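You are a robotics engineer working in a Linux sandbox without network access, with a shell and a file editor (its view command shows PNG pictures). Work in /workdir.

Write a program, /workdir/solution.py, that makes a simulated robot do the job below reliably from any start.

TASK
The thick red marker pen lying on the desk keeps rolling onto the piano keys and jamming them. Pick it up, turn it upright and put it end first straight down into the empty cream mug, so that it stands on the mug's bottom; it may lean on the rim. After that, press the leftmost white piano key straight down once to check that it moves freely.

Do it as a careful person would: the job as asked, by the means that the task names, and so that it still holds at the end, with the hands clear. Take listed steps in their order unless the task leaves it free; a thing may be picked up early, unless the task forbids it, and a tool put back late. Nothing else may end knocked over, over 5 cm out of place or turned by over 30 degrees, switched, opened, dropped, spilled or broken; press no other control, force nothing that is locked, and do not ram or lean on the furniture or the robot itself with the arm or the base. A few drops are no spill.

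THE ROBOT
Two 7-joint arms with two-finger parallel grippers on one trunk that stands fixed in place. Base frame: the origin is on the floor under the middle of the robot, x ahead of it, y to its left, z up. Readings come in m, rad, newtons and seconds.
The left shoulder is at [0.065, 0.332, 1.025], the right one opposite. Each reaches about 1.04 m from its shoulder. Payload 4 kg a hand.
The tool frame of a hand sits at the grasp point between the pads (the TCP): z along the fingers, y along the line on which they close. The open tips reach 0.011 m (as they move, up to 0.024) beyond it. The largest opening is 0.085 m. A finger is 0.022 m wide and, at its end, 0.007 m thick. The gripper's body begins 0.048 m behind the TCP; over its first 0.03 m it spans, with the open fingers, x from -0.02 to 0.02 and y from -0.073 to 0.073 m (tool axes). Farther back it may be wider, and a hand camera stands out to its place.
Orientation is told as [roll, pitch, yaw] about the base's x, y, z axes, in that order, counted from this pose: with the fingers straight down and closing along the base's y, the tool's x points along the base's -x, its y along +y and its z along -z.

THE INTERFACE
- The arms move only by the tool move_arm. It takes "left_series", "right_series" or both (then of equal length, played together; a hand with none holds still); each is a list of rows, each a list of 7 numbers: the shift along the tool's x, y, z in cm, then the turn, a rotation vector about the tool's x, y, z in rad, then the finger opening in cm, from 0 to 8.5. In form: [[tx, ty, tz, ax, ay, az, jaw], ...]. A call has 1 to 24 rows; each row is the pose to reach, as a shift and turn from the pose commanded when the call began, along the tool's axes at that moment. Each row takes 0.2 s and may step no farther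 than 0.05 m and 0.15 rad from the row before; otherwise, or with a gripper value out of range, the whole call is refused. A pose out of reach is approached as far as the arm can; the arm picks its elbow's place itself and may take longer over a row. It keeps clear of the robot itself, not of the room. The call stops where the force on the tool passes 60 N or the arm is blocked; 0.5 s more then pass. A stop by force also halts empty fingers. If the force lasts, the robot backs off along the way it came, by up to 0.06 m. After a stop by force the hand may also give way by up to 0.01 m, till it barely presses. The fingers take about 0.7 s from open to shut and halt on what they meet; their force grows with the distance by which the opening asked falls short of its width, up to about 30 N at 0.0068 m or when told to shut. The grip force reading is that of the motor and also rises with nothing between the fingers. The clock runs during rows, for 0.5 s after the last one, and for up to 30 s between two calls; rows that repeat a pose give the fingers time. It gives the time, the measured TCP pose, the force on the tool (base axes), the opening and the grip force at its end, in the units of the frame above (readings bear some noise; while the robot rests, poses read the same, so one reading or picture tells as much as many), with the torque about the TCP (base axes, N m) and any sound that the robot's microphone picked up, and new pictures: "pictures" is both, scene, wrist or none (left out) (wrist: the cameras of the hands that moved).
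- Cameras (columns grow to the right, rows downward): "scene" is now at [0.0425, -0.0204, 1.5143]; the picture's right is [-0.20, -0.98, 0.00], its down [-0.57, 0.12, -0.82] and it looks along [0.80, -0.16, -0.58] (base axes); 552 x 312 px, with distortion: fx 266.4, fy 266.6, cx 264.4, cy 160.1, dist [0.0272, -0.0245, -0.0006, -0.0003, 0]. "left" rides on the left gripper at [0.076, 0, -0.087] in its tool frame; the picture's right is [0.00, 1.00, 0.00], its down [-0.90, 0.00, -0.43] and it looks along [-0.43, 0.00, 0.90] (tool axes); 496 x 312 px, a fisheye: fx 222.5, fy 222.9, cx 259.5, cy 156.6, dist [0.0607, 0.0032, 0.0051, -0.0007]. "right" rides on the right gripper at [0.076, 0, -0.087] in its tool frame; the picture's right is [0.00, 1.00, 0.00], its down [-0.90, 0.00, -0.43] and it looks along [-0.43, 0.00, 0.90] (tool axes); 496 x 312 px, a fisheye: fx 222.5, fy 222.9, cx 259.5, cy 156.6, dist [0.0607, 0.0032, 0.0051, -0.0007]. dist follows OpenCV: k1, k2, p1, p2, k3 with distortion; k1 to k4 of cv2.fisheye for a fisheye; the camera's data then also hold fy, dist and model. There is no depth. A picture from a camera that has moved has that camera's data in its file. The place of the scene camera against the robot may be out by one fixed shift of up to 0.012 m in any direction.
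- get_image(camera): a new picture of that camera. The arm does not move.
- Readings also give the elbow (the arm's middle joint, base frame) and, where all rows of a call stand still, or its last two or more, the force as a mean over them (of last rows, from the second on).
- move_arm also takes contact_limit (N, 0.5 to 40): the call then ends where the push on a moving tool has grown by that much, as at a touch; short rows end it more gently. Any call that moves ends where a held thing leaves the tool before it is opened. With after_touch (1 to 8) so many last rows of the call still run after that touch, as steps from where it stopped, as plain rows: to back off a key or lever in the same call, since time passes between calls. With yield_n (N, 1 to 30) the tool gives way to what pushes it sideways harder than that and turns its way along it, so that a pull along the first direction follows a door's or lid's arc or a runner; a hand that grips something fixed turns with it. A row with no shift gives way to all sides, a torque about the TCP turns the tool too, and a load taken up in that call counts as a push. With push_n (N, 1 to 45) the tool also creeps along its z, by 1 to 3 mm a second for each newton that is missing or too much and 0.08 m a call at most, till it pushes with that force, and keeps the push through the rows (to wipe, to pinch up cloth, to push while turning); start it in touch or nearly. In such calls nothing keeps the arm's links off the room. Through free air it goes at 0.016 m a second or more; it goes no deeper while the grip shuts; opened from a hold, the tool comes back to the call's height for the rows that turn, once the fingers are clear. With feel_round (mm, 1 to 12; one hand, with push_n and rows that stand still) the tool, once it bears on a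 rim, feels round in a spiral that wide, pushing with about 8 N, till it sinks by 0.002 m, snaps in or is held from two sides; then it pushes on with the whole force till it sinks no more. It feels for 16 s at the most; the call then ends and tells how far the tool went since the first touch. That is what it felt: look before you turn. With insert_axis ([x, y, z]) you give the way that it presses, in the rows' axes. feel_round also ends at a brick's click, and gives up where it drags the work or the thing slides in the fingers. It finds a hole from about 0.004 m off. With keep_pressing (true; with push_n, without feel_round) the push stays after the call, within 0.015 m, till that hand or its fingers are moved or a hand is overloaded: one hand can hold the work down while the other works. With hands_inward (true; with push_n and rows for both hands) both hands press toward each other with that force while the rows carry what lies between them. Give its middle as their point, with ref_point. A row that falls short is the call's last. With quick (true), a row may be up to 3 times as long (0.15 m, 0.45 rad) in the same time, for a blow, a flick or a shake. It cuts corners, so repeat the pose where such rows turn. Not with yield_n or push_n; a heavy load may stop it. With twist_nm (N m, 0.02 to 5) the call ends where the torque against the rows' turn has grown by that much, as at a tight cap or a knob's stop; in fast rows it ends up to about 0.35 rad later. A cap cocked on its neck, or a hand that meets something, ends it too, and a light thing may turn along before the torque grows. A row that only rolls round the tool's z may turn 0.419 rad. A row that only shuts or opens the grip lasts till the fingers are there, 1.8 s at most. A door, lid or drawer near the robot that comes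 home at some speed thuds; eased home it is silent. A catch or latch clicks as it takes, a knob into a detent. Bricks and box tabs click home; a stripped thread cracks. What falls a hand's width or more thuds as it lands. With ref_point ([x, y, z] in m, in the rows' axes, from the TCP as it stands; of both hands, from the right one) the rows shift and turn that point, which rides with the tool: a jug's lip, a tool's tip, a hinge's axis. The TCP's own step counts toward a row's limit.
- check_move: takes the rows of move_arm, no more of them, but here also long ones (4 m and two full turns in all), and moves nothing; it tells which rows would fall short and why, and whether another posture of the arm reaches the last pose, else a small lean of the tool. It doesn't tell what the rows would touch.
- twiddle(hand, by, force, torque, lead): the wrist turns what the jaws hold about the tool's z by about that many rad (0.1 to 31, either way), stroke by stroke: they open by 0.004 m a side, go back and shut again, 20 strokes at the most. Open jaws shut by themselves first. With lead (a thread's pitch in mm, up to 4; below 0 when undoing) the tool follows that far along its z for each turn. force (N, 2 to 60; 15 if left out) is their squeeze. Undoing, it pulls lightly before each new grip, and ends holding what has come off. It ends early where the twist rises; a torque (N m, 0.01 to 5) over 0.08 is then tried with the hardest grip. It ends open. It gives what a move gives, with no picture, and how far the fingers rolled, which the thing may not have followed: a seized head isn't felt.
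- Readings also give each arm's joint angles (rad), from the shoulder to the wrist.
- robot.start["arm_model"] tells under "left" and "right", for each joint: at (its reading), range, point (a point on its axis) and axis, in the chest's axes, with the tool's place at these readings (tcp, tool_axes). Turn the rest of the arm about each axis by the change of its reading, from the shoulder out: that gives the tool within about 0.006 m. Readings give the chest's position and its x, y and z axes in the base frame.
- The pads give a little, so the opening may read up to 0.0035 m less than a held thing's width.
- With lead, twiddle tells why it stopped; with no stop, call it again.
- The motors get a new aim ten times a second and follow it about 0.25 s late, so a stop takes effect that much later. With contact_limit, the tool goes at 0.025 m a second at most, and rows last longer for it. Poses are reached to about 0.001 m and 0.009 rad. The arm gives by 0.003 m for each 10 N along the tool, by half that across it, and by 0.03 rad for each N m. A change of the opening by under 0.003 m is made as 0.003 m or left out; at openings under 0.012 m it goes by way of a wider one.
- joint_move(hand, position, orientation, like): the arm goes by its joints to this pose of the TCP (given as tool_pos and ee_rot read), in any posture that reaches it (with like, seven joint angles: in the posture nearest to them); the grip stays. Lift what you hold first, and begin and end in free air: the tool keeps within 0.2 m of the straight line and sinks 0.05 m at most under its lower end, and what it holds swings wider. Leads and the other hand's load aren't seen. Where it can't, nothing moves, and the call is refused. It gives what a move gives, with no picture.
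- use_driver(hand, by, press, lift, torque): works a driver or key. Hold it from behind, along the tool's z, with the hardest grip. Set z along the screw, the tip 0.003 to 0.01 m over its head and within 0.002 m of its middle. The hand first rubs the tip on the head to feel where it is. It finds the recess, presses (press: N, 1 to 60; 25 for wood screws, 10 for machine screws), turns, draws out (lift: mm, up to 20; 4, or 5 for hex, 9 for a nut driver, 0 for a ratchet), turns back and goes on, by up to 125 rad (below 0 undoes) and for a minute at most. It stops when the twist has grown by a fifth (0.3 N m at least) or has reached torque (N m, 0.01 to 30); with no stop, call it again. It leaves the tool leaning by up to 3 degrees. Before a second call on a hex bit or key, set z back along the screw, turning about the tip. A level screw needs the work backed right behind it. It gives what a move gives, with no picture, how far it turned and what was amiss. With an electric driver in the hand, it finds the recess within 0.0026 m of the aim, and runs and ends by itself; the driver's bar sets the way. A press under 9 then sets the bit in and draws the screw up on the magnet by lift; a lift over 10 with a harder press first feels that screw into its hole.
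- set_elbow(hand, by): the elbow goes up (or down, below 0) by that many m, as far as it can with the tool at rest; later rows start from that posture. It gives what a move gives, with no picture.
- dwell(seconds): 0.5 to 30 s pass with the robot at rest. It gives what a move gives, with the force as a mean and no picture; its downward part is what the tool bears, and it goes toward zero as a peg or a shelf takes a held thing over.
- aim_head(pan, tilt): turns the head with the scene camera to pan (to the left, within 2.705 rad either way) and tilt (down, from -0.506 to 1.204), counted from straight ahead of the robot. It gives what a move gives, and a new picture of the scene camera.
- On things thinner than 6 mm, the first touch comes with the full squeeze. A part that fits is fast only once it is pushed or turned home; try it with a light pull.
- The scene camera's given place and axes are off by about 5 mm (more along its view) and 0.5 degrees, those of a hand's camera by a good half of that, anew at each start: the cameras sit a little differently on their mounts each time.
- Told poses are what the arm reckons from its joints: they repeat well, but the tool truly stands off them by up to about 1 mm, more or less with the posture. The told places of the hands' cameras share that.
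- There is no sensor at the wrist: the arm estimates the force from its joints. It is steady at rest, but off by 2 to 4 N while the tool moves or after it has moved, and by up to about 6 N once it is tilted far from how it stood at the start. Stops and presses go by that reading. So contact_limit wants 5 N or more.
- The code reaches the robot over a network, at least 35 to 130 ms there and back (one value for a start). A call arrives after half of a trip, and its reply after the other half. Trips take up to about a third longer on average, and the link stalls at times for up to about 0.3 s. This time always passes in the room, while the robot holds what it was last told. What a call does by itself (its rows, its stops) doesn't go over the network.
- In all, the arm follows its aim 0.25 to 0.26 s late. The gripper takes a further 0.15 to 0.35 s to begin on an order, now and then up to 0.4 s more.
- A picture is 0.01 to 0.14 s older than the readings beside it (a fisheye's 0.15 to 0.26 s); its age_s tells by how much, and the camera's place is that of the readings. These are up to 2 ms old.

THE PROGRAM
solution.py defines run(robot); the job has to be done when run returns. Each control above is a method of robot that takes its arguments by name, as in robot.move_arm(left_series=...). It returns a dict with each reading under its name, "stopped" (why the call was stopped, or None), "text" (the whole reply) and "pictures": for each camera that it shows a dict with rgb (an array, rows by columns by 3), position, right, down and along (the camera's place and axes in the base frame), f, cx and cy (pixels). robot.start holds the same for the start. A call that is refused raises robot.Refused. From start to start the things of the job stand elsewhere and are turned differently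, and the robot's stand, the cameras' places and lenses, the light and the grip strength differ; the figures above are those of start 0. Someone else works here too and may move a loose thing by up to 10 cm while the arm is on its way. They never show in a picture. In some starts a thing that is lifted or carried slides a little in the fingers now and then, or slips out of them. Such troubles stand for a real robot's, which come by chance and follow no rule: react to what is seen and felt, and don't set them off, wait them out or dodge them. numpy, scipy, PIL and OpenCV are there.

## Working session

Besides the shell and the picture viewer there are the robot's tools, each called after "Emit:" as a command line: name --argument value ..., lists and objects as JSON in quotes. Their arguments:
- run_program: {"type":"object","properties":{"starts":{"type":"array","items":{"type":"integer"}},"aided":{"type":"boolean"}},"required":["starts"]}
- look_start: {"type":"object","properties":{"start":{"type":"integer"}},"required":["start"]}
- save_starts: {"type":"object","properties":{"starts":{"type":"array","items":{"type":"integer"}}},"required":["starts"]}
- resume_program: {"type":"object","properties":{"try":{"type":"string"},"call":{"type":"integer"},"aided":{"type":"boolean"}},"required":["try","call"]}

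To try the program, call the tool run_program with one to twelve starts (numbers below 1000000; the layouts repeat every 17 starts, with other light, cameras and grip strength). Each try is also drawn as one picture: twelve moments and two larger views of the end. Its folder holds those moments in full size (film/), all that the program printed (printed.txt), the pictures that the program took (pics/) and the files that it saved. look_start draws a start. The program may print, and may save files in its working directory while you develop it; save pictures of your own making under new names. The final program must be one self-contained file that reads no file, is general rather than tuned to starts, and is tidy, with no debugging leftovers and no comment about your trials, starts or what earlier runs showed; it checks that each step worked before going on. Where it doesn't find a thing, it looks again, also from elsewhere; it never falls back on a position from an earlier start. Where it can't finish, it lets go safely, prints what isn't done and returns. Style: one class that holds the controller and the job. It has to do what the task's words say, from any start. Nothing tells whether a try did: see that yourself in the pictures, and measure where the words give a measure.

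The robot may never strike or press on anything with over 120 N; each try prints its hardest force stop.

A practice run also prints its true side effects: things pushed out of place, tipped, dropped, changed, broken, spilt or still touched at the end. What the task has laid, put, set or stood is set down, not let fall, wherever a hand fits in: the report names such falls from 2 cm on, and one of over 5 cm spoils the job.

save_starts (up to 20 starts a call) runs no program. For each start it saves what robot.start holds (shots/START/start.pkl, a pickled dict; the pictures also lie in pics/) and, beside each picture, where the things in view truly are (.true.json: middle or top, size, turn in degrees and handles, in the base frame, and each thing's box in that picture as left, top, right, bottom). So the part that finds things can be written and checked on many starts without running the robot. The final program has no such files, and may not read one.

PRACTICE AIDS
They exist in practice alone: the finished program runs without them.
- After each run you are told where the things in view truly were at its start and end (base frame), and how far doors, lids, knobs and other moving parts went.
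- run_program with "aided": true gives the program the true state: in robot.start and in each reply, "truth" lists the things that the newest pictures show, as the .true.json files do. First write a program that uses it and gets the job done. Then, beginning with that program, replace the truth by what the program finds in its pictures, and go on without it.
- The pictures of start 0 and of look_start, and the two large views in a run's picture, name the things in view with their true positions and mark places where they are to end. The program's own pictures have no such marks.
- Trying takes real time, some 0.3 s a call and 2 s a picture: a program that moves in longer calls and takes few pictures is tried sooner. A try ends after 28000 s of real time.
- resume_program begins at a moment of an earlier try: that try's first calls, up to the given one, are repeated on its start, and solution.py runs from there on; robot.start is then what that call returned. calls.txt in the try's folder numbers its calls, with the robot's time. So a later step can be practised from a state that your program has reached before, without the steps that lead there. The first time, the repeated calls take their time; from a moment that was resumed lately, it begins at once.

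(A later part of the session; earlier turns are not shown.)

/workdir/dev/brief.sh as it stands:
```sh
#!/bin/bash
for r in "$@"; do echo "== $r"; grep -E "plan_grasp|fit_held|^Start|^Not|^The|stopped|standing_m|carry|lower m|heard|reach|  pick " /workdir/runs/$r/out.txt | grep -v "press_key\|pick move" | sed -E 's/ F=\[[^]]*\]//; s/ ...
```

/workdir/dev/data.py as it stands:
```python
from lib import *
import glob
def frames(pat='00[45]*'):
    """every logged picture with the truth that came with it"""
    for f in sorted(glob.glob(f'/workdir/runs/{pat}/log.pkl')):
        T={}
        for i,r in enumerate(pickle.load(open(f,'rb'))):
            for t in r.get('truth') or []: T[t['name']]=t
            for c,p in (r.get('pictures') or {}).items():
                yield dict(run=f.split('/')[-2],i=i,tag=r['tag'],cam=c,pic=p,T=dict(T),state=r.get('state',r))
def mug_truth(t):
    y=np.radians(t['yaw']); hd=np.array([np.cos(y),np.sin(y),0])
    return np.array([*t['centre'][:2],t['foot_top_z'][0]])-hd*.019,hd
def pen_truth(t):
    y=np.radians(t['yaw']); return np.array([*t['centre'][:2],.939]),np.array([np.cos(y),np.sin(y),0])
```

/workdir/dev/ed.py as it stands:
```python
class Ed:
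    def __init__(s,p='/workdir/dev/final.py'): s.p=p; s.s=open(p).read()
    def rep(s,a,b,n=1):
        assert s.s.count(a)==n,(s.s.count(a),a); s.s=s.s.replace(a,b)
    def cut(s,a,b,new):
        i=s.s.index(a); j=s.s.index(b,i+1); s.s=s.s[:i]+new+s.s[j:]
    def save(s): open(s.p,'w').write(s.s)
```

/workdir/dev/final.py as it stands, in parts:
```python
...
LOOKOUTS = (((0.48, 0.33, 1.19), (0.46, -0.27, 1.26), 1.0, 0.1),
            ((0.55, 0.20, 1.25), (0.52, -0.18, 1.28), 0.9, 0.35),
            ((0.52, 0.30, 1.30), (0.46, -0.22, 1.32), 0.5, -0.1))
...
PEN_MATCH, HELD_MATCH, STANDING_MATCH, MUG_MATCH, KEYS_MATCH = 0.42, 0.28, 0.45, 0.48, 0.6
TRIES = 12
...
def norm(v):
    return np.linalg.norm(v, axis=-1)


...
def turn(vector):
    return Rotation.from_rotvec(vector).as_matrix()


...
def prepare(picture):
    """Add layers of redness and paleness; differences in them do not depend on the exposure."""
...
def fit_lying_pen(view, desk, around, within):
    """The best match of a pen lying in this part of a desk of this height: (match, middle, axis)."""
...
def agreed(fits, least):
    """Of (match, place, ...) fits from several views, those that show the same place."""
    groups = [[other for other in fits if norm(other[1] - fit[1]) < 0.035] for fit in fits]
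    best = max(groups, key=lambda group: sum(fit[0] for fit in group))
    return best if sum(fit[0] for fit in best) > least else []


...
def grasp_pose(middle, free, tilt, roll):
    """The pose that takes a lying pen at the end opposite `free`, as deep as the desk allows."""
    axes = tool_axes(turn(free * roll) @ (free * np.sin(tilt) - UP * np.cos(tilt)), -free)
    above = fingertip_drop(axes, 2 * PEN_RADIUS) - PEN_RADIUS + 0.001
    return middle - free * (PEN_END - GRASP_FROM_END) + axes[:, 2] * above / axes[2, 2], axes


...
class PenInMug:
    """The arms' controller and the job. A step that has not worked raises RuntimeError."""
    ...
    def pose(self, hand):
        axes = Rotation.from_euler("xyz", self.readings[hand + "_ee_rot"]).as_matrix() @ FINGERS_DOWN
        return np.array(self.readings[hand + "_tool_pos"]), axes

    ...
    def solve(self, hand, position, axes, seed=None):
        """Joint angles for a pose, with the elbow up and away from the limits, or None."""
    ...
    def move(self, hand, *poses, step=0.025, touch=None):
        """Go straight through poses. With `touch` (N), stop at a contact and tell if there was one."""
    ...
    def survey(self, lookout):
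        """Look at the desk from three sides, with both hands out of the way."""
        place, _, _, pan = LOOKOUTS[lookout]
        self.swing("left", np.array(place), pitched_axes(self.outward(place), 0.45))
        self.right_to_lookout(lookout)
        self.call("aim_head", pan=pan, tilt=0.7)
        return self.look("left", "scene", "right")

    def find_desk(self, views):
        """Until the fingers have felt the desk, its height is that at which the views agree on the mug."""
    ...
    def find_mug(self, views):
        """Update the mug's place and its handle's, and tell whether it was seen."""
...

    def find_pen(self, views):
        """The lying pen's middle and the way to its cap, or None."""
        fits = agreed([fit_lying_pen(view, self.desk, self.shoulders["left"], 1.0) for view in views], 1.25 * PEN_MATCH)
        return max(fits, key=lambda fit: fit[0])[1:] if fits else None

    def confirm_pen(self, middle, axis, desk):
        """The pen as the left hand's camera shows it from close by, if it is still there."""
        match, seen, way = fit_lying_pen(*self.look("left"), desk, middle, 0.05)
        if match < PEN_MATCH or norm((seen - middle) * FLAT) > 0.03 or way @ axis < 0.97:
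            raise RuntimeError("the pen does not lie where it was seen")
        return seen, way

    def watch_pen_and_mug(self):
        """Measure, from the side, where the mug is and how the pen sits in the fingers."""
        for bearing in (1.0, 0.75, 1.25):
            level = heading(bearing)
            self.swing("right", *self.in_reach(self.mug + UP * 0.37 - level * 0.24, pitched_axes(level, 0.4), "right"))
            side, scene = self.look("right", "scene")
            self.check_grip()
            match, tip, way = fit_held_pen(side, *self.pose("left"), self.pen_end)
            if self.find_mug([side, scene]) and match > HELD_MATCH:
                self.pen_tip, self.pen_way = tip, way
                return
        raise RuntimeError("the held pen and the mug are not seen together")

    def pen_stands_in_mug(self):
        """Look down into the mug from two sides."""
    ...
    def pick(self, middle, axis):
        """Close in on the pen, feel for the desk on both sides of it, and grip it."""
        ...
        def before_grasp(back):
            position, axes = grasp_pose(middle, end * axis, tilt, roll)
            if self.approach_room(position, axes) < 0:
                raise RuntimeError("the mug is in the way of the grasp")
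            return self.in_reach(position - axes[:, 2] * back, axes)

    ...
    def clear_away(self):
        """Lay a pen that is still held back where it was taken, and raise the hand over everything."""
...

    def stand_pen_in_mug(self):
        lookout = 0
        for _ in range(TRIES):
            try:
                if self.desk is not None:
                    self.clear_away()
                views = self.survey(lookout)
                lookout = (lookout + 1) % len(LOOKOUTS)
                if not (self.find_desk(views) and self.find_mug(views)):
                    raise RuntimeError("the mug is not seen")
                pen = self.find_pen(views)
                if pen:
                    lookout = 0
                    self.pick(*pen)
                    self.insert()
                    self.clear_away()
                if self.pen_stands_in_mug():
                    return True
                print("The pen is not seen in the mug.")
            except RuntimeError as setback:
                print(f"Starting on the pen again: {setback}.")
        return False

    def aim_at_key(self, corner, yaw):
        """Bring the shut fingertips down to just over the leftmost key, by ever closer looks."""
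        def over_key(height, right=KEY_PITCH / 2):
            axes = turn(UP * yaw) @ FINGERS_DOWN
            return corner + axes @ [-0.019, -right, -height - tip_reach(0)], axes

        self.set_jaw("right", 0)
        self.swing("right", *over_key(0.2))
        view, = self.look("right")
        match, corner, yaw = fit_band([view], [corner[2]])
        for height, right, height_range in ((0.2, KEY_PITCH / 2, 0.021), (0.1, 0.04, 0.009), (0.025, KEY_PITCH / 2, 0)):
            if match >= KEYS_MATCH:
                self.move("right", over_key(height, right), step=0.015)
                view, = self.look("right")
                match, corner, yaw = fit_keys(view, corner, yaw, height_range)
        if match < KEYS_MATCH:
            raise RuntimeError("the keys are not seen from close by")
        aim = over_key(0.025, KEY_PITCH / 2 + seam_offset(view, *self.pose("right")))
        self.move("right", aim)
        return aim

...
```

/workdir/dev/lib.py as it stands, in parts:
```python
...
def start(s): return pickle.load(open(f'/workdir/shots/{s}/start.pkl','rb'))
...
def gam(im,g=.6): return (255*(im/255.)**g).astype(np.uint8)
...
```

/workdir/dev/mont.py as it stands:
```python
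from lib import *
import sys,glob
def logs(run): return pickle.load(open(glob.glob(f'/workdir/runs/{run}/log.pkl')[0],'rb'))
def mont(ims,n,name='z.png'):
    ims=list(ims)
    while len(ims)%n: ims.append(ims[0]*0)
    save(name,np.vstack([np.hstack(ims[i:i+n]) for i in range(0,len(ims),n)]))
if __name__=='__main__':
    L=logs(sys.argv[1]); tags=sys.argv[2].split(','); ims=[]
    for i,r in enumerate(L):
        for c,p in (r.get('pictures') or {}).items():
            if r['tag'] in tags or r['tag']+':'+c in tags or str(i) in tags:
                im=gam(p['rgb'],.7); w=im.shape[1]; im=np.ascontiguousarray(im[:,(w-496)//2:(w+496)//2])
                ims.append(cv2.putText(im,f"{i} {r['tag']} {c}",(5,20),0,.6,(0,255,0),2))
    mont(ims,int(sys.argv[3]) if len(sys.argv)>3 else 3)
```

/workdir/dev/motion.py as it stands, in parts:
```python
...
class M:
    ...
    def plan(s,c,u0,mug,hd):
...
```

```bash
cd /workdir/dev; cat > e1.py <<'E'
from ed import Ed
e=Ed()
e.rep("[0, -8, 8, -16, 16, -26, 26]","[0, -8, 8, -15, 15, -21, 21]")
e.rep('''        if self.move("left", before_grasp(0), step=0.004, touch=9):
            raise''','''        self.move("left", before_grasp(0), step=0.004, touch=9)
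        if norm(self.pose("left")[0] - before_grasp(0)[0]) > 0.005:
            raise''')
e.save()
E
python e1.py
cat > t_fp.py <<'E'
from data import *
import final as F,sys
class R: start=start(0); Refused=ValueError
groups={}
for fr in frames(sys.argv[1]):
    if fr['tag']=='survey': groups.setdefault(fr['run'],[]).append(fr)
j=F.PenInMug(R); j.desk=.93
for run,frs in groups.items():
    frs=[f for k,f in enumerate(frs) if k%4]; g=frs[-3:]
    if g[-1]['T']['marker pen']['centre'][2]<.98: continue
    vs=[F.prepare(x['pic']) for x in g]
    s=[F.fit_lying_pen(v,.93,j.shoulders['left'],1.0) for v in vs]
    print(run,j.find_pen(vs) is not None,[('%.2f'%a,b[:2].round(2).tolist()) for a,b,_ in s])
E
python t_fp.py '0[01][07-9]*'
```

```text
007_start10 False [('0.38', [1.0, 0.14]), ('0.50', [1.0, 0.25]), ('0.39', [0.96, 0.45])]
007_start7 True [('0.53', [1.05, 0.14]), ('0.34', [1.02, 0.04]), ('0.53', [1.01, 0.42])]
007_start9 True [('0.00', [0.0, 0.0]), ('0.60', [1.06, 0.19]), ('0.45', [1.02, 0.35])]
008_start1 True [('0.40', [1.01, -0.04]), ('0.38', [0.99, -0.02]), ('0.35', [1.0, -0.01])]
008_start14 False [('0.38', [0.92, -0.08]), ('0.33', [0.97, 0.02]), ('0.29', [0.94, 0.15])]
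009_start11 False [('0.00', [0.0, 0.0]), ('0.00', [0.0, 0.0]), ('0.44', [1.1, 0.4])]
009_start12 False [('0.00', [0.0, 0.0]), ('0.00', [0.0, 0.0]), ('0.00', [0.0, 0.0])]
009_start15 False [('0.49', [0.98, 0.05]), ('0.45', [0.99, 0.17]), ('0.47', [0.94, 0.32])]
009_start16 False [('0.35', [1.0, 0.09]), ('0.32', [1.07, 0.22]), ('0.48', [1.02, 0.35])]
010_start102 False [('0.00', [0.0, 0.0]), ('0.16', [0.4, 0.01]), ('0.00', [0.0, 0.0])]
010_start104 False [('0.00', [0.0, 0.0]), ('0.00', [0.0, 0.0]), ('0.00', [0.0, 0.0])]
010_start105 False [('0.00', [0.0, 0.0]), ('0.00', [0.0, 0.0]), ('0.46', [1.05, 0.27])]
010_start106 True [('0.43', [1.0, 0.07]), ('0.53', [1.03, 0.17]), ('0.42', [0.98, 0.34])]
010_start107 False [('0.37', [0.99, -0.07]), ('0.41', [0.84, 0.21]), ('0.40', [0.83, 0.34])]
010_start108 False [('0.40', [1.06, -0.08]), ('0.51', [0.99, 0.1]), ('0.39', [0.98, 0.26])]
010_start115 False [('0.34', [1.02, -0.0]), ('0.32', [1.07, 0.09]), ('0.44', [1.04, 0.28])]
010_start116 False [('0.36', [0.98, -0.08]), ('0.35', [0.97, 0.05]), ('0.30', [0.94, 0.17])]
```

```bash
cd /workdir/dev; cat > e1.py <<'E'
from ed import Ed
e=Ed()
e.cut('''    def stand_pen_in_mug(self):''','''    def aim_at_key''','''    def stand_pen_in_mug(self):
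        """Look, pick and insert, from new lookouts if need be, until the pen is seen in the mug."""
        for attempt in range(TRIES):
            try:
                if self.desk is not None:
                    self.clear_away()
                if self.grasp and self.pen_stands_in_mug():
                    return True
                views = self.survey(attempt // 2 % len(LOOKOUTS))
                if not (self.find_desk(views) and self.find_mug(views)):
                    raise RuntimeError("the mug is not seen")
                self.pick(*self.find_pen(views))
                self.insert()
            except RuntimeError as setback:
                print(f"Starting on the pen again: {setback}.")
        return False

''')
e.cut('''    def find_pen(self, views):''','''    def confirm_pen''','''    def find_pen(self, views):
        """The lying pen's middle and the way to its cap."""
        fits = [fit_lying_pen(view, self.desk, self.shoulders["left"], 1.0) for view in views]
        fits = agreed(fits, 1.25 * PEN_MATCH)
        if not fits:
            raise RuntimeError("the pen is not seen")
        return max(fits, key=lambda fit: fit[0])[1:]

''')
e.save()
E
python e1.py
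cat > /workdir/solution.py <<'E'
import sys
sys.path.insert(0,'/workdir/dev')
import wrap, final, numpy as np
def run(robot):
    F=final; old=F.PenInMug.insert; n=[0]
    def insert(s):
        n[0]+=1
        if n[0]==1:
            p,a=s.pose('left'); c=p+a[:,2]*.018
            R=F.turn(-a[:,1]*.75)
            if (R@a@s.pen_way)[2]<0: R=R.T
            s.move('left',(c+R@(p-c)+F.UP*.005,R@a),step=.002)
            s.move('left',(c+R@(p-c)+F.UP*.06,R@a),step=.01)
        old(s)
    F.PenInMug.insert=insert
    wrap.run(robot)
E
```

```text
(no output)
```

Emit:
run_program --starts '[107,114,16]' --aided true

```text
start 107: the program ran to its end; ended at 160 s after 79 calls; force stops 0; side effects: none; picture: runs/011_start107/film.png
truly, at the start (base frame, m): marker pen middle [0.642, 0.168, 0.939], turned -109.0 degrees; mug middle [0.792, 0.18, 0.977], turned -25.0 degrees; bottom c piano key middle [0.474, -0.082, 0.869], turned to -0.0 degrees (shut 0.0, open 4.0); bottom d piano key middle [0.474, -0.107, 0.869], turned to -0.0 degrees (shut 0.0, open 4.0); bottom e piano key middle [0.474, -0.133, 0.869], turned to -0.0 degrees (shut 0.0, open 4.0); bottom c sharp piano key middle [0.51, -0.093, 0.878], turned to -0.0 degrees (shut 0.0, open 4.0); bottom f piano key middle [0.473, -0.152, 0.869], turned to -0.0 degrees (shut 0.0, open 4.0); bottom d sharp piano key middle [0.51, -0.121, 0.878], turned to -0.0 degrees (shut 0.0, open 4.0); modulation wheel middle [0.498, -0.039, 0.874], turned to 0.0 degrees (shut 0.0, open 40.0); bottom g piano key middle [0.472, -0.177, 0.869], turned to -0.0 degrees (shut 0.0, open 4.0); bottom f sharp piano key middle [0.51, -0.163, 0.878], turned to -0.0 degrees (shut 0.0, open 4.0); pitch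 wheel middle [0.498, -0.004, 0.874], turned to 0.0 degrees (shut 0.0, open 40.0); bottom a piano key middle [0.472, -0.202, 0.869], turned to -0.0 degrees (shut 0.0, open 4.0); bottom g sharp piano key middle [0.51, -0.189, 0.878], turned to -0.0 degrees (shut 0.0, open 4.0); bottom b piano key middle [0.473, -0.227, 0.869], turned to -0.0 degrees (shut 0.0, open 4.0); bottom a sharp piano key middle [0.51, -0.216, 0.878], turned to -0.0 degrees (shut 0.0, open 4.0)
truly, at the end (base frame, m): marker pen middle [0.775, 0.179, 1.004], turned -119.0 degrees; mug middle [0.792, 0.18, 0.977], turned -25.0 degrees; bottom c piano key middle [0.474, -0.082, 0.869], turned to -0.0 degrees (shut 0.0, open 4.0); low c sharp piano key middle [0.51, -0.258, 0.878], turned to -0.0 degrees (shut 0.0, open 4.0); low d sharp piano key middle [0.51, -0.285, 0.878], turned to -0.0 degrees (shut 0.0, open 4.0); bottom a sharp piano key middle [0.51, -0.216, 0.878], turned to -0.0 degrees (shut 0.0, open 4.0); low f sharp piano key middle [0.51, -0.327, 0.878], turned to -0.0 degrees (shut 0.0, open 4.0); low d piano key middle [0.474, -0.271, 0.869], turned to -0.0 degrees (shut 0.0, open 4.0); low c piano key middle [0.474, -0.246, 0.869], turned to -0.0 degrees (shut 0.0, open 4.0); low e piano key middle [0.474, -0.297, 0.869], turned to -0.0 degrees (shut 0.0, open 4.0); bottom b piano key middle [0.473, -0.227, 0.869], turned to -0.0 degrees (shut 0.0, open 4.0); bottom g sharp piano key middle [0.51, -0.189, 0.878], turned to -0.0 degrees (shut 0.0, open 4.0); low f piano key middle [0.473, -0.316, 0.869], turned to -0.0 degrees (shut 0.0, open 4.0); low g sharp piano key middle [0.51, -0.353, 0.878], turned to -0.0 degrees (shut 0.0, open 4.0); bottom a piano key middle [0.472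, -0.202, 0.869], turned to -0.0 degrees (shut 0.0, open 4.0); low g piano key middle [0.472, -0.341, 0.869], turned to -0.0 degrees (shut 0.0, open 4.0)
truly, parts that move: bottom c piano key turns from 0 (shut) to 4 (open) degrees: -0 at the start, -0 to 3.7 on the way, -0 at the end; bottom d piano key turns from 0 (shut) to 4 (open) degrees: -0 at the start, -0 to -0 on the way, -0 at the end; bottom e piano key turns from 0 (shut) to 4 (open) degrees: -0 at the start, -0 to -0 on the way, -0 at the end; bottom c sharp piano key turns from 0 (shut) to 4 (open) degrees: -0 at the start, -0 to -0 on the way, -0 at the end; bottom f piano key turns from 0 (shut) to 4 (open) degrees: -0 at the start, -0 to -0 on the way, -0 at the end; bottom d sharp piano key turns from 0 (shut) to 4 (open) degrees: -0 at the start, -0 to -0 on the way, -0 at the end; modulation wheel turns from 0 (shut) to 40 (open) degrees: 0 at the start, 0 to 0 on the way, 0 at the end; bottom g piano key turns from 0 (shut) to 4 (open) degrees: -0 at the start, -0 to -0 on the way, -0 at the end
Starting on the pen again: the pen does not lie where it was seen.
Done: the pen is in the mug and the key moves.

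start 114: the program ran to its end; ended at 138 s after 66 calls; force stops 0; side effects: none; picture: runs/011_start114/film.png
truly, at the start (base frame, m): marker pen middle [0.644, 0.198, 0.939], turned 35.0 degrees; mug middle [0.968, 0.134, 0.977], turned 62.0 degrees; bottom c piano key middle [0.574, -0.082, 0.869], turned to -0.0 degrees (shut 0.0, open 4.0); bottom f piano key middle [0.573, -0.152, 0.869], turned to -0.0 degrees (shut 0.0, open 4.0); bottom e piano key middle [0.574, -0.133, 0.869], turned to -0.0 degrees (shut 0.0, open 4.0); bottom d piano key middle [0.574, -0.107, 0.869], turned to -0.0 degrees (shut 0.0, open 4.0); bottom g piano key middle [0.572, -0.177, 0.869], turned to -0.0 degrees (shut 0.0, open 4.0); bottom a piano key middle [0.572, -0.202, 0.869], turned to -0.0 degrees (shut 0.0, open 4.0); bottom b piano key middle [0.573, -0.227, 0.869], turned to -0.0 degrees (shut 0.0, open 4.0); bottom d sharp piano key middle [0.61, -0.121, 0.878], turned to -0.0 degrees (shut 0.0, open 4.0); bottom f sharp piano key middle [0.61, -0.163, 0.878], turned to -0.0 degrees (shut 0.0, open 4.0); bottom c sharp piano key middle [0.61, -0.093, 0.878], turned to -0.0 degrees (shut 0.0, open 4.0); low c piano key middle [0.574, -0.246, 0.869], turned to -0.0 degrees (shut 0.0, open 4.0); bottom g sharp piano key middle [0.61, -0.189, 0.878], turned to -0.0 degrees (shut 0.0, open 4.0); modulation wheel middle [0.598, -0.039, 0.874], turned to 0.0 degrees (shut 0.0, open 40.0); bottom a sharp piano key middle [0.61, -0.216, 0.878], turned to -0.0 degrees (shut 0.0, open 4.0)
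truly, at the end (base frame, m): marker pen middle [0.965, 0.12, 1.004], turned -19.0 degrees; mug middle [0.968, 0.134, 0.977], turned 62.0 degrees; bottom c piano key middle [0.574, -0.082, 0.869], turned to -0.0 degrees (shut 0.0, open 4.0); low d piano key middle [0.574, -0.271, 0.869], turned to -0.0 degrees (shut 0.0, open 4.0); low c piano key middle [0.574, -0.246, 0.869], turned to -0.0 degrees (shut 0.0, open 4.0); low e piano key middle [0.574, -0.297, 0.869], turned to -0.0 degrees (shut 0.0, open 4.0); bottom b piano key middle [0.573, -0.227, 0.869], turned to -0.0 degrees (shut 0.0, open 4.0); low f piano key middle [0.573, -0.316, 0.869], turned to -0.0 degrees (shut 0.0, open 4.0); low c sharp piano key middle [0.61, -0.258, 0.878], turned to -0.0 degrees (shut 0.0, open 4.0); low d sharp piano key middle [0.61, -0.285, 0.878], turned to -0.0 degrees (shut 0.0, open 4.0); bottom a piano key middle [0.572, -0.202, 0.869], turned to -0.0 degrees (shut 0.0, open 4.0); low g piano key middle [0.572, -0.341, 0.869], turned to -0.0 degrees (shut 0.0, open 4.0); bottom a sharp piano key middle [0.61, -0.216, 0.878], turned to -0.0 degrees (shut 0.0, open 4.0); low f sharp piano key middle [0.61, -0.327, 0.878], turned to -0.0 degrees (shut 0.0, open 4.0); bottom g piano key middle [0.572, -0.177, 0.869], turned to -0.0 degrees (shut 0.0, open 4.0); low a piano key middle [0.572, -0.366, 0.869], turned to -0.0 degrees (shut 0.0, open 4.0)
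truly, parts that move: bottom c piano key turns from 0 (shut) to 4 (open) degrees: -0 at the start, -0 to 3.7 on the way, -0 at the end; bottom f piano key turns from 0 (shut) to 4 (open) degrees: -0 at the start, -0 to -0 on the way, -0 at the end; bottom e piano key turns from 0 (shut) to 4 (open) degrees: -0 at the start, -0 to -0 on the way, -0 at the end; bottom d piano key turns from 0 (shut) to 4 (open) degrees: -0 at the start, -0 to -0 on the way, -0 at the end; bottom g piano key turns from 0 (shut) to 4 (open) degrees: -0 at the start, -0 to -0 on the way, -0 at the end; bottom a piano key turns from 0 (shut) to 4 (open) degrees: -0 at the start, -0 to -0 on the way, -0 at the end; bottom b piano key turns from 0 (shut) to 4 (open) degrees: -0 at the start, -0 to -0 on the way, -0 at the end; bottom d sharp piano key turns from 0 (shut) to 4 (open) degrees: -0 at the start, -0 to -0 on the way, -0 at the end
Done: the pen is in the mug and the key moves.

start 16: the program ran to its end; ended at 137 s after 64 calls; force stops 0; side effects: none; picture: runs/011_start16/film.png
truly, at the start (base frame, m): marker pen middle [0.645, 0.162, 0.939], turned 172.0 degrees; mug middle [0.863, 0.182, 0.977], turned 71.0 degrees; bottom c piano key middle [0.524, -0.032, 0.869], turned to -0.0 degrees (shut 0.0, open 4.0); bottom d piano key middle [0.524, -0.057, 0.869], turned to -0.0 degrees (shut 0.0, open 4.0); bottom e piano key middle [0.524, -0.083, 0.869], turned to -0.0 degrees (shut 0.0, open 4.0); bottom f piano key middle [0.523, -0.102, 0.869], turned to -0.0 degrees (shut 0.0, open 4.0); bottom g piano key middle [0.522, -0.127, 0.869], turned to -0.0 degrees (shut 0.0, open 4.0); bottom d sharp piano key middle [0.56, -0.071, 0.878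], turned to -0.0 degrees (shut 0.0, open 4.0); bottom a piano key middle [0.522, -0.152, 0.869], turned to -0.0 degrees (shut 0.0, open 4.0); bottom c sharp piano key middle [0.56, -0.043, 0.878], turned to -0.0 degrees (shut 0.0, open 4.0); bottom f sharp piano key middle [0.56, -0.113, 0.878], turned to -0.0 degrees (shut 0.0, open 4.0); bottom b piano key middle [0.523, -0.177, 0.869], turned to -0.0 degrees (shut 0.0, open 4.0); bottom g sharp piano key middle [0.56, -0.139, 0.878], turned to -0.0 degrees (shut 0.0, open 4.0); modulation wheel middle [0.548, 0.011, 0.874], turned to 0.0 degrees (shut 0.0, open 40.0); bottom a sharp piano key middle [0.56, -0.166, 0.878], turned to -0.0 degrees (shut 0.0, open 4.0); low c piano key middle [0.524, -0.196, 0.869], turned to -0.0 degrees (shut 0.0, open 4.0)
truly, at the end (base frame, m): marker pen middle [0.868, 0.163, 1.004], turned -7.0 degrees; mug middle [0.863, 0.182, 0.977], turned 71.0 degrees; bottom c piano key middle [0.524, -0.032, 0.869], turned to -0.0 degrees (shut 0.0, open 4.0); low f sharp piano key middle [0.56, -0.277, 0.878], turned to -0.0 degrees (shut 0.0, open 4.0); low f piano key middle [0.523, -0.266, 0.869], turned to -0.0 degrees (shut 0.0, open 4.0); low g sharp piano key middle [0.56, -0.303, 0.878], turned to -0.0 degrees (shut 0.0, open 4.0); low d sharp piano key middle [0.56, -0.235, 0.878], turned to -0.0 degrees (shut 0.0, open 4.0); low g piano key middle [0.522, -0.291, 0.869], turned to -0.0 degrees (shut 0.0, open 4.0); low e piano key middle [0.524, -0.247, 0.869], turned to -0.0 degrees (shut 0.0, open 4.0); low a piano key middle [0.522, -0.316, 0.869], turned to -0.0 degrees (shut 0.0, open 4.0); low d piano key middle [0.524, -0.221, 0.869], turned to -0.0 degrees (shut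 0.0, open 4.0); low a sharp piano key middle [0.56, -0.33, 0.878], turned to -0.0 degrees (shut 0.0, open 4.0); low c sharp piano key middle [0.56, -0.208, 0.878], turned to -0.0 degrees (shut 0.0, open 4.0); low b piano key middle [0.523, -0.341, 0.869], turned to -0.0 degrees (shut 0.0, open 4.0); low c piano key middle [0.524, -0.196, 0.869], turned to -0.0 degrees (shut 0.0, open 4.0); middle c piano key middle [0.524, -0.36, 0.869], turned to -0.0 degrees (shut 0.0, open 4.0)
truly, parts that move: bottom c piano key turns from 0 (shut) to 4 (open) degrees: -0 at the start, -0 to 3.7 on the way, -0 at the end; bottom d piano key turns from 0 (shut) to 4 (open) degrees: -0 at the start, -0 to -0 on the way, -0 at the end; bottom e piano key turns from 0 (shut) to 4 (open) degrees: -0 at the start, -0 to -0 on the way, -0 at the end; bottom f piano key turns from 0 (shut) to 4 (open) degrees: -0 at the start, -0 to -0 on the way, -0 at the end; bottom g piano key turns from 0 (shut) to 4 (open) degrees: -0 at the start, -0 to -0 on the way, -0 at the end; bottom d sharp piano key turns from 0 (shut) to 4 (open) degrees: -0 at the start, -0 to -0 on the way, -0 at the end; bottom a piano key turns from 0 (shut) to 4 (open) degrees: -0 at the start, -0 to -0 on the way, -0 at the end; bottom c sharp piano key turns from 0 (shut) to 4 (open) degrees: -0 at the start, -0 to -0 on the way, -0 at the end
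Done: the pen is in the mug and the key moves.
```

```bash
cd /workdir/dev; ./brief.sh 011_start107 011_start114 011_start16 | cut -c1-140; python - <<'E'
from mont import *
ims=[]
for run in('011_start107','011_start114','011_start16'):
    L=logs(run); k=[(i,r) for i,r in enumerate(L) if r['tag']=='watch_pen_and_mug' and 'right' in (r.get('pictures') or {})]
    l=[(i,r) for i,r in enumerate(L) if r['tag']=='lower' and 'right' in (r.get('pictures') or {})]
    for i,r in (k[0],k[-1],l[-1]): ims.append(cv2.putText(gam(r['pictures']['right']['rgb'],.7).copy(),f'{run} {i}',(5,20),0,.6,(0,255,0),2))
mont(ims,3)
E
```

```text
== 011_start107
       plan_grasp [-1, 0.3491, 0.0, [0.5155, 0.8278, 0.0047, 0.9543, 0.3451, 1.4248, 1.3531]]
Starting on the pen again: the pen does not lie where it was seen.
       plan_grasp [-1, 0.3491, 0.0, [0.4409, 0.5624, 0.002, 1.4598, 0.3887, 1.0924, 1.5588]]
       pick [0.9303, [-0.0981, 0.0, 0.0565], [-0.9397, 0.0, 0.342]]
36 carry 24 t=82.7 p=[0.6521, 0.1924, 1.0742] w=0.0175 q=[0.52, 0.42, 0.18, 1.39, 0.34, 0.93, 0.84]  
37 carry 24 t=88.1 p=[0.751, 0.1866, 1.1634] w=0.0175 q=[0.05, 0.34, -0.18, 1.67, -0.43, -0.03, 0.56]  
38 carry 2 t=89.2 p=[0.7591, 0.1841, 1.1625] w=0.0175 q=[-0.01, 0.38, -0.29, 1.7, -0.52, -0.17, 0.6]  
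       fit_held_pen ('match 0.42 pitch 20.7 end -1', [[-0.102, 0.0, 0.0663]], 'middle err mm (tool)', [4.5, -0.6, 3.4])
42 carry 20 t=97.8 p=[0.7514, 0.1839, 1.1702] w=0.0175 q=[-0.01, 0.35, -0.28, 1.7, -0.53, -0.14, 0.6]  
       fit_held_pen ('match 0.40 pitch 21.1 end -1', [[-0.1024, 0.0, 0.0682]], 'middle err mm (tool)', [3.8, -0.4, 5.0])
45 lower 23 t=103.9 p=[0.7512, 0.1828, 1.0809] w=0.0175 q=[-0.12, 0.51, -0.46, 1.84, -0.34, -0.42, 0.5]  
48 lower 24 t=108.8 p=[0.7514, 0.184, 1.0599] w=0.0175 q=[-0.13, 0.55, -0.47, 1.87, -0.3, -0.48, 0.48] stopped in row 20 (left hand): TOUCH
       standing_match [0.9922999739646912]
== 011_start114
       plan_grasp [1, 0.3491, 0.0, [0.4287, 0.5584, -0.0001, 1.4383, 0.3572, 0.9876, 1.945]]
       pick [0.9301, [-0.0984, 0.0, 0.0568], [-0.9397, 0.0, 0.342]]
24 carry 24 t=56.1 p=[0.7492, 0.1514, 0.9863] w=0.0167 q=[0.6, 0.67, 0.27, 1.4, 0.58, 0.56, 0.74]  
25 carry 24 t=61.5 p=[0.9049, 0.1308, 1.1596] w=0.0167 q=[0.25, 0.74, 0.05, 0.89, -0.06, 0.46, 0.38]  
26 carry 7 t=63.4 p=[0.9507, 0.1261, 1.1637] w=0.0167 q=[0.25, 0.83, 0.07, 0.87, -0.19, 0.22, 0.15]  
       fit_held_pen ('match 0.61 pitch 23.4 end 1', [[-0.0928, 0.0, 0.0624]], 'middle err mm (tool)', [6.3, 1.1, -2.0])
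30 carry 7 t=71.0 p=[0.9444, 0.1242, 1.1605] w=0.0167 q=[0.26, 0.83, 0.09, 0.82, -0.19, 0.34, 0.14]  
       fit_held_pen ('match 0.57 pitch 24.4 end 1', [[-0.0926, 0.0, 0.0648]], 'middle err mm (tool)', [5.5, 1.4, -0.6])
33 lower 23 t=77.3 p=[0.944, 0.1238, 1.0722] w=0.0167 q=[0.23, 0.88, 0.02, 1.0, -0.18, 0.1, 0.18]  
36 lower 24 t=82.3 p=[0.9433, 0.1249, 1.0536] w=0.0167 q=[0.22, 0.9, -0.01, 1.03, -0.18, 0.05, 0.19] stopped in row 20 (left hand): TOUCH
       standing_match [0.9970999956130981]
== 011_start16
       plan_grasp [-1, 0.3491, 0.0, [0.2017, 0.5237, -0.145, 1.538, 0.1727, 0.7441, 2.9043]]
       pick [0.9306, [-0.0996, 0.0, 0.0556], [-0.9397, 0.0, 0.342]]
24 carry 24 t=59.2 p=[0.6775, 0.1655, 1.0222] w=0.0199 q=[0.82, 0.47, 0.65, 2.07, 0.18, -0.41, 1.69]  
25 carry 24 t=64.6 p=[0.7725, 0.1658, 1.1304] w=0.0199 q=[0.35, 0.42, 0.14, 1.65, -0.11, -0.07, 1.0]  
26 carry 19 t=69.0 p=[0.8467, 0.1681, 1.1638] w=0.0199 q=[0.17, 0.55, -0.04, 1.39, -0.52, -0.02, 0.55]  
       fit_held_pen ('match 0.40 pitch 21.4 end -1', [[-0.1, 0.0, 0.0577]], 'middle err mm (tool)', [2.1, -0.4, -2.6])
30 lower 23 t=78.6 p=[0.8466, 0.1673, 1.0752] w=0.0199 q=[0.01, 0.68, -0.32, 1.52, -0.42, -0.29, 0.58]  
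33 lower 24 t=84.1 p=[0.8459, 0.168, 1.0534] w=0.0199 q=[-0.01, 0.71, -0.35, 1.54, -0.38, -0.35, 0.56] stopped in row 22 (left hand): TOUCH
       standing_match [0.9909999966621399]
```

View /workdir/pics/z.png

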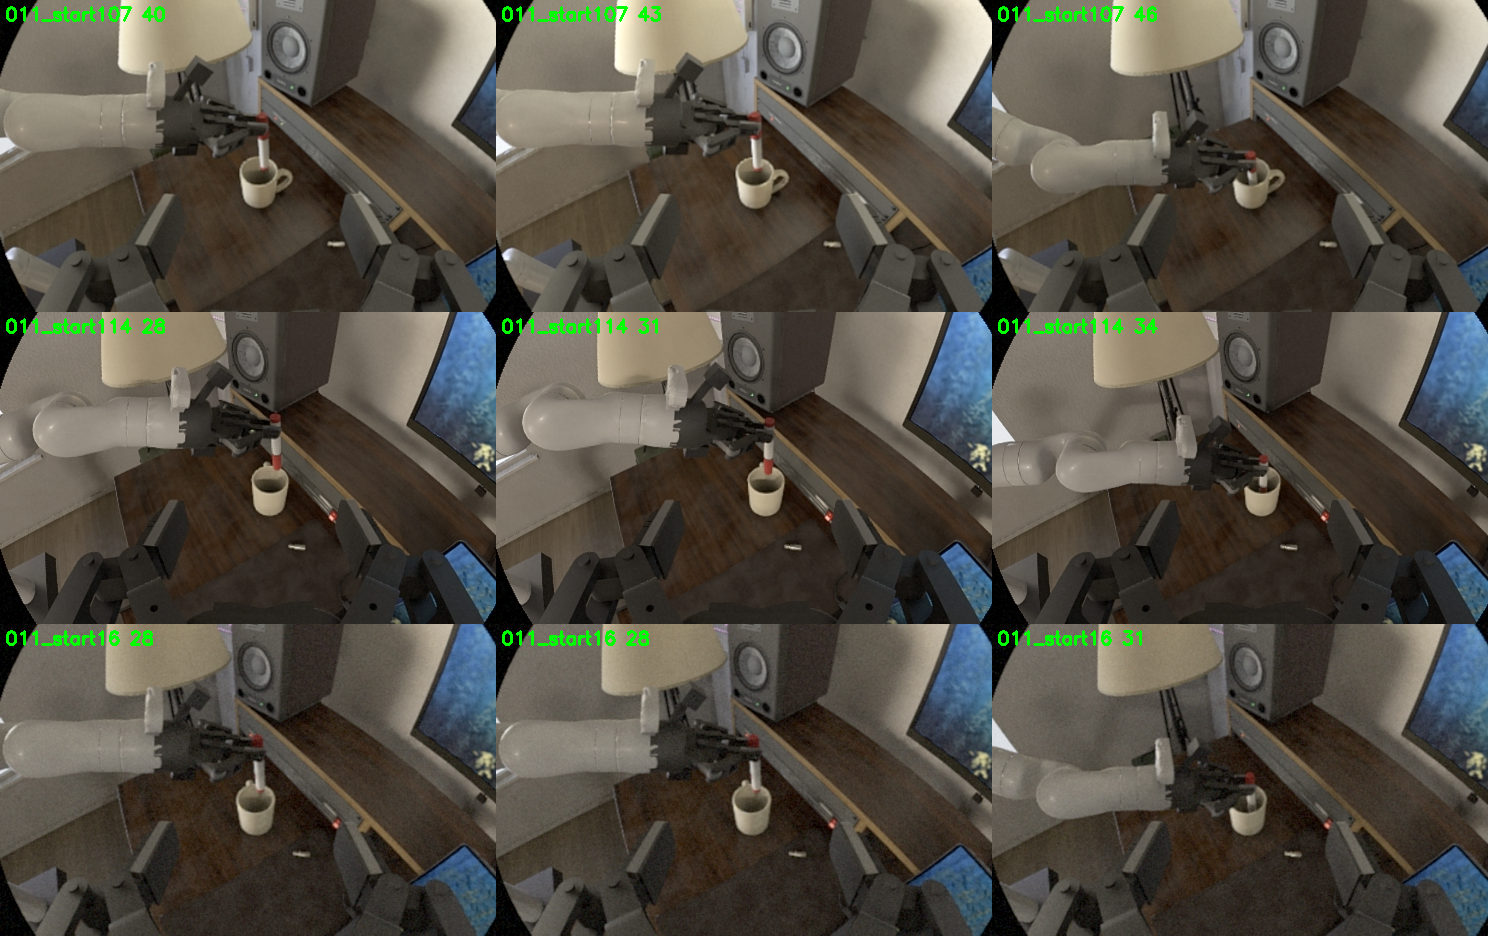

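```bash
cd /workdir; grep -A4 "  pick \[" runs/011_start16/out.txt | cut -c1-170; grep -B3 "  pick \[" runs/011_start16/out.txt | cut -c1-170; grep -n "" runs/011_start16/calls.txt | sed -n 17,24p | cut -c1-200
```

```text
       pick [0.9306, [-0.0996, 0.0, 0.0556], [-0.9397, 0.0, 0.342]]
20 stand_pen_in_mug move_arm left 7 t=51.5 p=[0.5862, 0.1661, 0.9607] F=[-4.1, 1.5, 10.4] w=0.0199 q=[1.18, 0.67, 1.05, 2.4, 0.25, -0.78, 2.41]  
21 stand_pen_in_mug move_arm left 5 t=53.1 p=[0.5876, 0.1655, 1.0018] F=[-0.7, -0.2, -3.0] w=0.0199 q=[1.27, 0.52, 1.13, 2.35, 0.3, -0.6, 2.45]  
22 insert pic scene ([0.636, 0.158, 1.02], 171.0, 40, [0.863, 0.182, 0.977])
23 insert pic right ([0.636, 0.159, 1.02], 171.0, 40, [0.863, 0.182, 0.977])
17 pick move_arm left 1 t=45.6 p=[0.5883, 0.1649, 0.9824] F=[0.5, 1.6, 0.2] w=0.0423 q=[0.14, 0.43, -0.3, 1.61, 0.29, 0.8, 2.74]  
18 pick move_arm left 7 t=47.6 p=[0.5966, 0.1643, 0.9575] F=[0.5, 0.4, -0.1] w=0.0423 q=[0.13, 0.47, -0.3, 1.63, 0.3, 0.74, 2.74]  
19 pick move_arm left 2 t=49.0 p=[0.5965, 0.1644, 0.9575] F=[0.5, 0.4, -0.1] w=0.0204 q=[0.13, 0.47, -0.3, 1.63, 0.3, 0.74, 2.74]  
       pick [0.9306, [-0.0996, 0.0, 0.0556], [-0.9397, 0.0, 0.342]]
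17:17 45.6 s move_arm
18:18 47.6 s move_arm
19:19 49.0 s move_arm
20:20 51.5 s move_arm
21:21 53.1 s move_arm
22:22 53.2 s get_image
23:23 53.3 s get_image
24:24 59.2 s move_arm
```

```bash
cat > /workdir/solution.py <<'E'
import sys
sys.path.insert(0,'/workdir/dev')
import wrap, final, numpy as np
def run(robot):
    F=final; P=F.PenInMug; plan=P.plan_grasp; pick=P.pick; st={}
    def plan2(s,m,a):
        end,tilt,roll,j=plan(s,m,a)
        if 'done' in st: return end,tilt,roll,j
        st['fake']=(F.grasp_pose(m,end*a,tilt,roll),j,tilt); t=tilt+.5
        return end,t,roll,s.solve('left',*F.grasp_pose(m,end*a,t,roll))
    def pick2(s,m,a):
        pick(s,m,a)
        if 'done' not in st:
            st['done']=1; (p,ax),j,t=st['fake']; s.grasp=(p,ax,j)
            s.pen_way=np.array([-np.cos(t),0,np.sin(t)]); s.pen_tip=F.UP*.02+s.pen_way*.105
    P.plan_grasp=plan2; P.pick=pick2
    wrap.run(robot)
E
```

```text
(no output)
```

Emit:
run_program --starts '[107,114]' --aided true

```text
start 107: the program ran to its end; ended at 176 s after 88 calls; force stops 0; side effects: none; picture: runs/012_start107/film.png
truly, at the start (base frame, m): marker pen middle [0.642, 0.168, 0.939], turned -109.0 degrees; mug middle [0.792, 0.18, 0.977], turned -25.0 degrees; bottom c piano key middle [0.474, -0.082, 0.869], turned to -0.0 degrees (shut 0.0, open 4.0); bottom d piano key middle [0.474, -0.107, 0.869], turned to -0.0 degrees (shut 0.0, open 4.0); bottom e piano key middle [0.474, -0.133, 0.869], turned to -0.0 degrees (shut 0.0, open 4.0); bottom c sharp piano key middle [0.51, -0.093, 0.878], turned to -0.0 degrees (shut 0.0, open 4.0); bottom f piano key middle [0.473, -0.152, 0.869], turned to -0.0 degrees (shut 0.0, open 4.0); bottom d sharp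 piano key middle [0.51, -0.121, 0.878], turned to -0.0 degrees (shut 0.0, open 4.0); modulation wheel middle [0.498, -0.039, 0.874], turned to 0.0 degrees (shut 0.0, open 40.0); bottom g piano key middle [0.472, -0.177, 0.869], turned to -0.0 degrees (shut 0.0, open 4.0); bottom f sharp piano key middle [0.51, -0.163, 0.878], turned to -0.0 degrees (shut 0.0, open 4.0); pitch wheel middle [0.498, -0.004, 0.874], turned to 0.0 degrees (shut 0.0, open 40.0); bottom a piano key middle [0.472, -0.202, 0.869], turned to -0.0 degrees (shut 0.0, open 4.0); bottom g sharp piano key middle [0.51, -0.189, 0.878], turned to -0.0 degrees (shut 0.0, open 4.0); bottom b piano key middle [0.473, -0.227, 0.869], turned to -0.0 degrees (shut 0.0, open 4.0); bottom a sharp piano key middle [0.51, -0.216, 0.878], turned to -0.0 degrees (shut 0.0, open 4.0)
truly, at the end (base frame, m): marker pen middle [0.769, 0.181, 1.004], turned -46.0 degrees; mug middle [0.792, 0.18, 0.977], turned -25.0 degrees; bottom c piano key middle [0.474, -0.082, 0.869], turned to -0.0 degrees (shut 0.0, open 4.0); low c sharp piano key middle [0.51, -0.258, 0.878], turned to -0.0 degrees (shut 0.0, open 4.0); low d sharp piano key middle [0.51, -0.285, 0.878], turned to -0.0 degrees (shut 0.0, open 4.0); bottom a sharp piano key middle [0.51, -0.216, 0.878], turned to -0.0 degrees (shut 0.0, open 4.0); low f sharp piano key middle [0.51, -0.327, 0.878], turned to -0.0 degrees (shut 0.0, open 4.0); low d piano key middle [0.474, -0.271, 0.869], turned to -0.0 degrees (shut 0.0, open 4.0); low c piano key middle [0.474, -0.246, 0.869], turned to -0.0 degrees (shut 0.0, open 4.0); low e piano key middle [0.474, -0.297, 0.869], turned to -0.0 degrees (shut 0.0, open 4.0); bottom b piano key middle [0.473, -0.227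, 0.869], turned to -0.0 degrees (shut 0.0, open 4.0); bottom g sharp piano key middle [0.51, -0.189, 0.878], turned to -0.0 degrees (shut 0.0, open 4.0); low f piano key middle [0.473, -0.316, 0.869], turned to -0.0 degrees (shut 0.0, open 4.0); low g sharp piano key middle [0.51, -0.353, 0.878], turned to -0.0 degrees (shut 0.0, open 4.0); bottom a piano key middle [0.472, -0.202, 0.869], turned to -0.0 degrees (shut 0.0, open 4.0); low g piano key middle [0.472, -0.341, 0.869], turned to -0.0 degrees (shut 0.0, open 4.0)
truly, parts that move: bottom c piano key turns from 0 (shut) to 4 (open) degrees: -0 at the start, -0 to 3.7 on the way, -0 at the end; bottom d piano key turns from 0 (shut) to 4 (open) degrees: -0 at the start, -0 to -0 on the way, -0 at the end; bottom e piano key turns from 0 (shut) to 4 (open) degrees: -0 at the start, -0 to -0 on the way, -0 at the end; bottom c sharp piano key turns from 0 (shut) to 4 (open) degrees: -0 at the start, -0 to -0 on the way, -0 at the end; bottom f piano key turns from 0 (shut) to 4 (open) degrees: -0 at the start, -0 to -0 on the way, -0 at the end; bottom d sharp piano key turns from 0 (shut) to 4 (open) degrees: -0 at the start, -0 to -0 on the way, -0 at the end; modulation wheel turns from 0 (shut) to 40 (open) degrees: 0 at the start, 0 to 0 on the way, 0 at the end; bottom g piano key turns from 0 (shut) to 4 (open) degrees: -0 at the start, -0 to -0 on the way, -0 at the end
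Starting on the pen again: the pen does not lie where it was seen.
Starting on the pen again: joint_move was refused: it found no way there; nothing moved.
Starting on the pen again: joint_move was refused: it found no way there; nothing moved.
Done: the pen is in the mug and the key moves.

start 114: the program ran to its end; ended at 202 s after 90 calls; force stops 0; side effects: none; picture: runs/012_start114/film.png
truly, at the start (base frame, m): marker pen middle [0.644, 0.198, 0.939], turned 35.0 degrees; mug middle [0.968, 0.134, 0.977], turned 62.0 degrees; bottom c piano key middle [0.574, -0.082, 0.869], turned to -0.0 degrees (shut 0.0, open 4.0); bottom f piano key middle [0.573, -0.152, 0.869], turned to -0.0 degrees (shut 0.0, open 4.0); bottom e piano key middle [0.574, -0.133, 0.869], turned to -0.0 degrees (shut 0.0, open 4.0); bottom d piano key middle [0.574, -0.107, 0.869], turned to -0.0 degrees (shut 0.0, open 4.0); bottom g piano key middle [0.572, -0.177, 0.869], turned to -0.0 degrees (shut 0.0, open 4.0); bottom a piano key middle [0.572, -0.202, 0.869], turned to -0.0 degrees (shut 0.0, open 4.0); bottom b piano key middle [0.573, -0.227, 0.869], turned to -0.0 degrees (shut 0.0, open 4.0); bottom d sharp piano key middle [0.61, -0.121, 0.878], turned to -0.0 degrees (shut 0.0, open 4.0); bottom f sharp piano key middle [0.61, -0.163, 0.878], turned to -0.0 degrees (shut 0.0, open 4.0); bottom c sharp piano key middle [0.61, -0.093, 0.878], turned to -0.0 degrees (shut 0.0, open 4.0); low c piano key middle [0.574, -0.246, 0.869], turned to -0.0 degrees (shut 0.0, open 4.0); bottom g sharp piano key middle [0.61, -0.189, 0.878], turned to -0.0 degrees (shut 0.0, open 4.0); modulation wheel middle [0.598, -0.039, 0.874], turned to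 0.0 degrees (shut 0.0, open 40.0); bottom a sharp piano key middle [0.61, -0.216, 0.878], turned to -0.0 degrees (shut 0.0, open 4.0)
truly, at the end (base frame, m): marker pen middle [0.644, 0.198, 0.939], turned 35.0 degrees; mug middle [0.968, 0.134, 0.977], turned 62.0 degrees; bottom c piano key middle [0.574, -0.082, 0.869], turned to -0.0 degrees (shut 0.0, open 4.0); low d piano key middle [0.574, -0.271, 0.869], turned to -0.0 degrees (shut 0.0, open 4.0); low c piano key middle [0.574, -0.246, 0.869], turned to -0.0 degrees (shut 0.0, open 4.0); low e piano key middle [0.574, -0.297, 0.869], turned to -0.0 degrees (shut 0.0, open 4.0); bottom b piano key middle [0.573, -0.227, 0.869], turned to -0.0 degrees (shut 0.0, open 4.0); low f piano key middle [0.573, -0.316, 0.869], turned to -0.0 degrees (shut 0.0, open 4.0); low c sharp piano key middle [0.61, -0.258, 0.878], turned to -0.0 degrees (shut 0.0, open 4.0); low d sharp piano key middle [0.61, -0.285, 0.878], turned to -0.0 degrees (shut 0.0, open 4.0); bottom a piano key middle [0.572, -0.202, 0.869], turned to -0.0 degrees (shut 0.0, open 4.0); low g piano key middle [0.572, -0.341, 0.869], turned to -0.0 degrees (shut 0.0, open 4.0); bottom a sharp piano key middle [0.61, -0.216, 0.878], turned to -0.0 degrees (shut 0.0, open 4.0); low f sharp piano key middle [0.61, -0.327, 0.878], turned to -0.0 degrees (shut 0.0, open 4.0); bottom g piano key middle [0.572, -0.177, 0.869], turned to -0.0 degrees (shut 0.0, open 4.0); low a piano key middle [0.572, -0.366, 0.869], turned to -0.0 degrees (shut 0.0, open 4.0)
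truly, parts that move: bottom c piano key turns from 0 (shut) to 4 (open) degrees: -0 at the start, -0 to -0 on the way, -0 at the end; bottom f piano key turns from 0 (shut) to 4 (open) degrees: -0 at the start, -0 to -0 on the way, -0 at the end; bottom e piano key turns from 0 (shut) to 4 (open) degrees: -0 at the start, -0 to -0 on the way, -0 at the end; bottom d piano key turns from 0 (shut) to 4 (open) degrees: -0 at the start, -0 to -0 on the way, -0 at the end; bottom g piano key turns from 0 (shut) to 4 (open) degrees: -0 at the start, -0 to -0 on the way, -0 at the end; bottom a piano key turns from 0 (shut) to 4 (open) degrees: -0 at the start, -0 to -0 on the way, -0 at the end; bottom b piano key turns from 0 (shut) to 4 (open) degrees: -0 at the start, -0 to -0 on the way, -0 at the end; bottom d sharp piano key turns from 0 (shut) to 4 (open) degrees: -0 at the start, -0 to -0 on the way, -0 at the end
Starting on the pen again: the pen does not lie where it was seen.
Starting on the pen again: a pose is out of the left hand's reach.
Starting on the pen again: a pose is out of the left hand's reach.
Starting on the pen again: a pose is out of the left hand's reach.
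Starting on the pen again: a pose is out of the left hand's reach.
Starting on the pen again: a pose is out of the left hand's reach.
Starting on the pen again: a pose is out of the left hand's reach.
Starting on the pen again: a pose is out of the left hand's reach.
Starting on the pen again: a pose is out of the left hand's reach.
Starting on the pen again: a pose is out of the left hand's reach.
Starting on the pen again: a pose is out of the left hand's reach.
Starting on the pen again: a pose is out of the left hand's reach.
Not done: the pen does not stand in the mug; the leftmost key has not gone down
```

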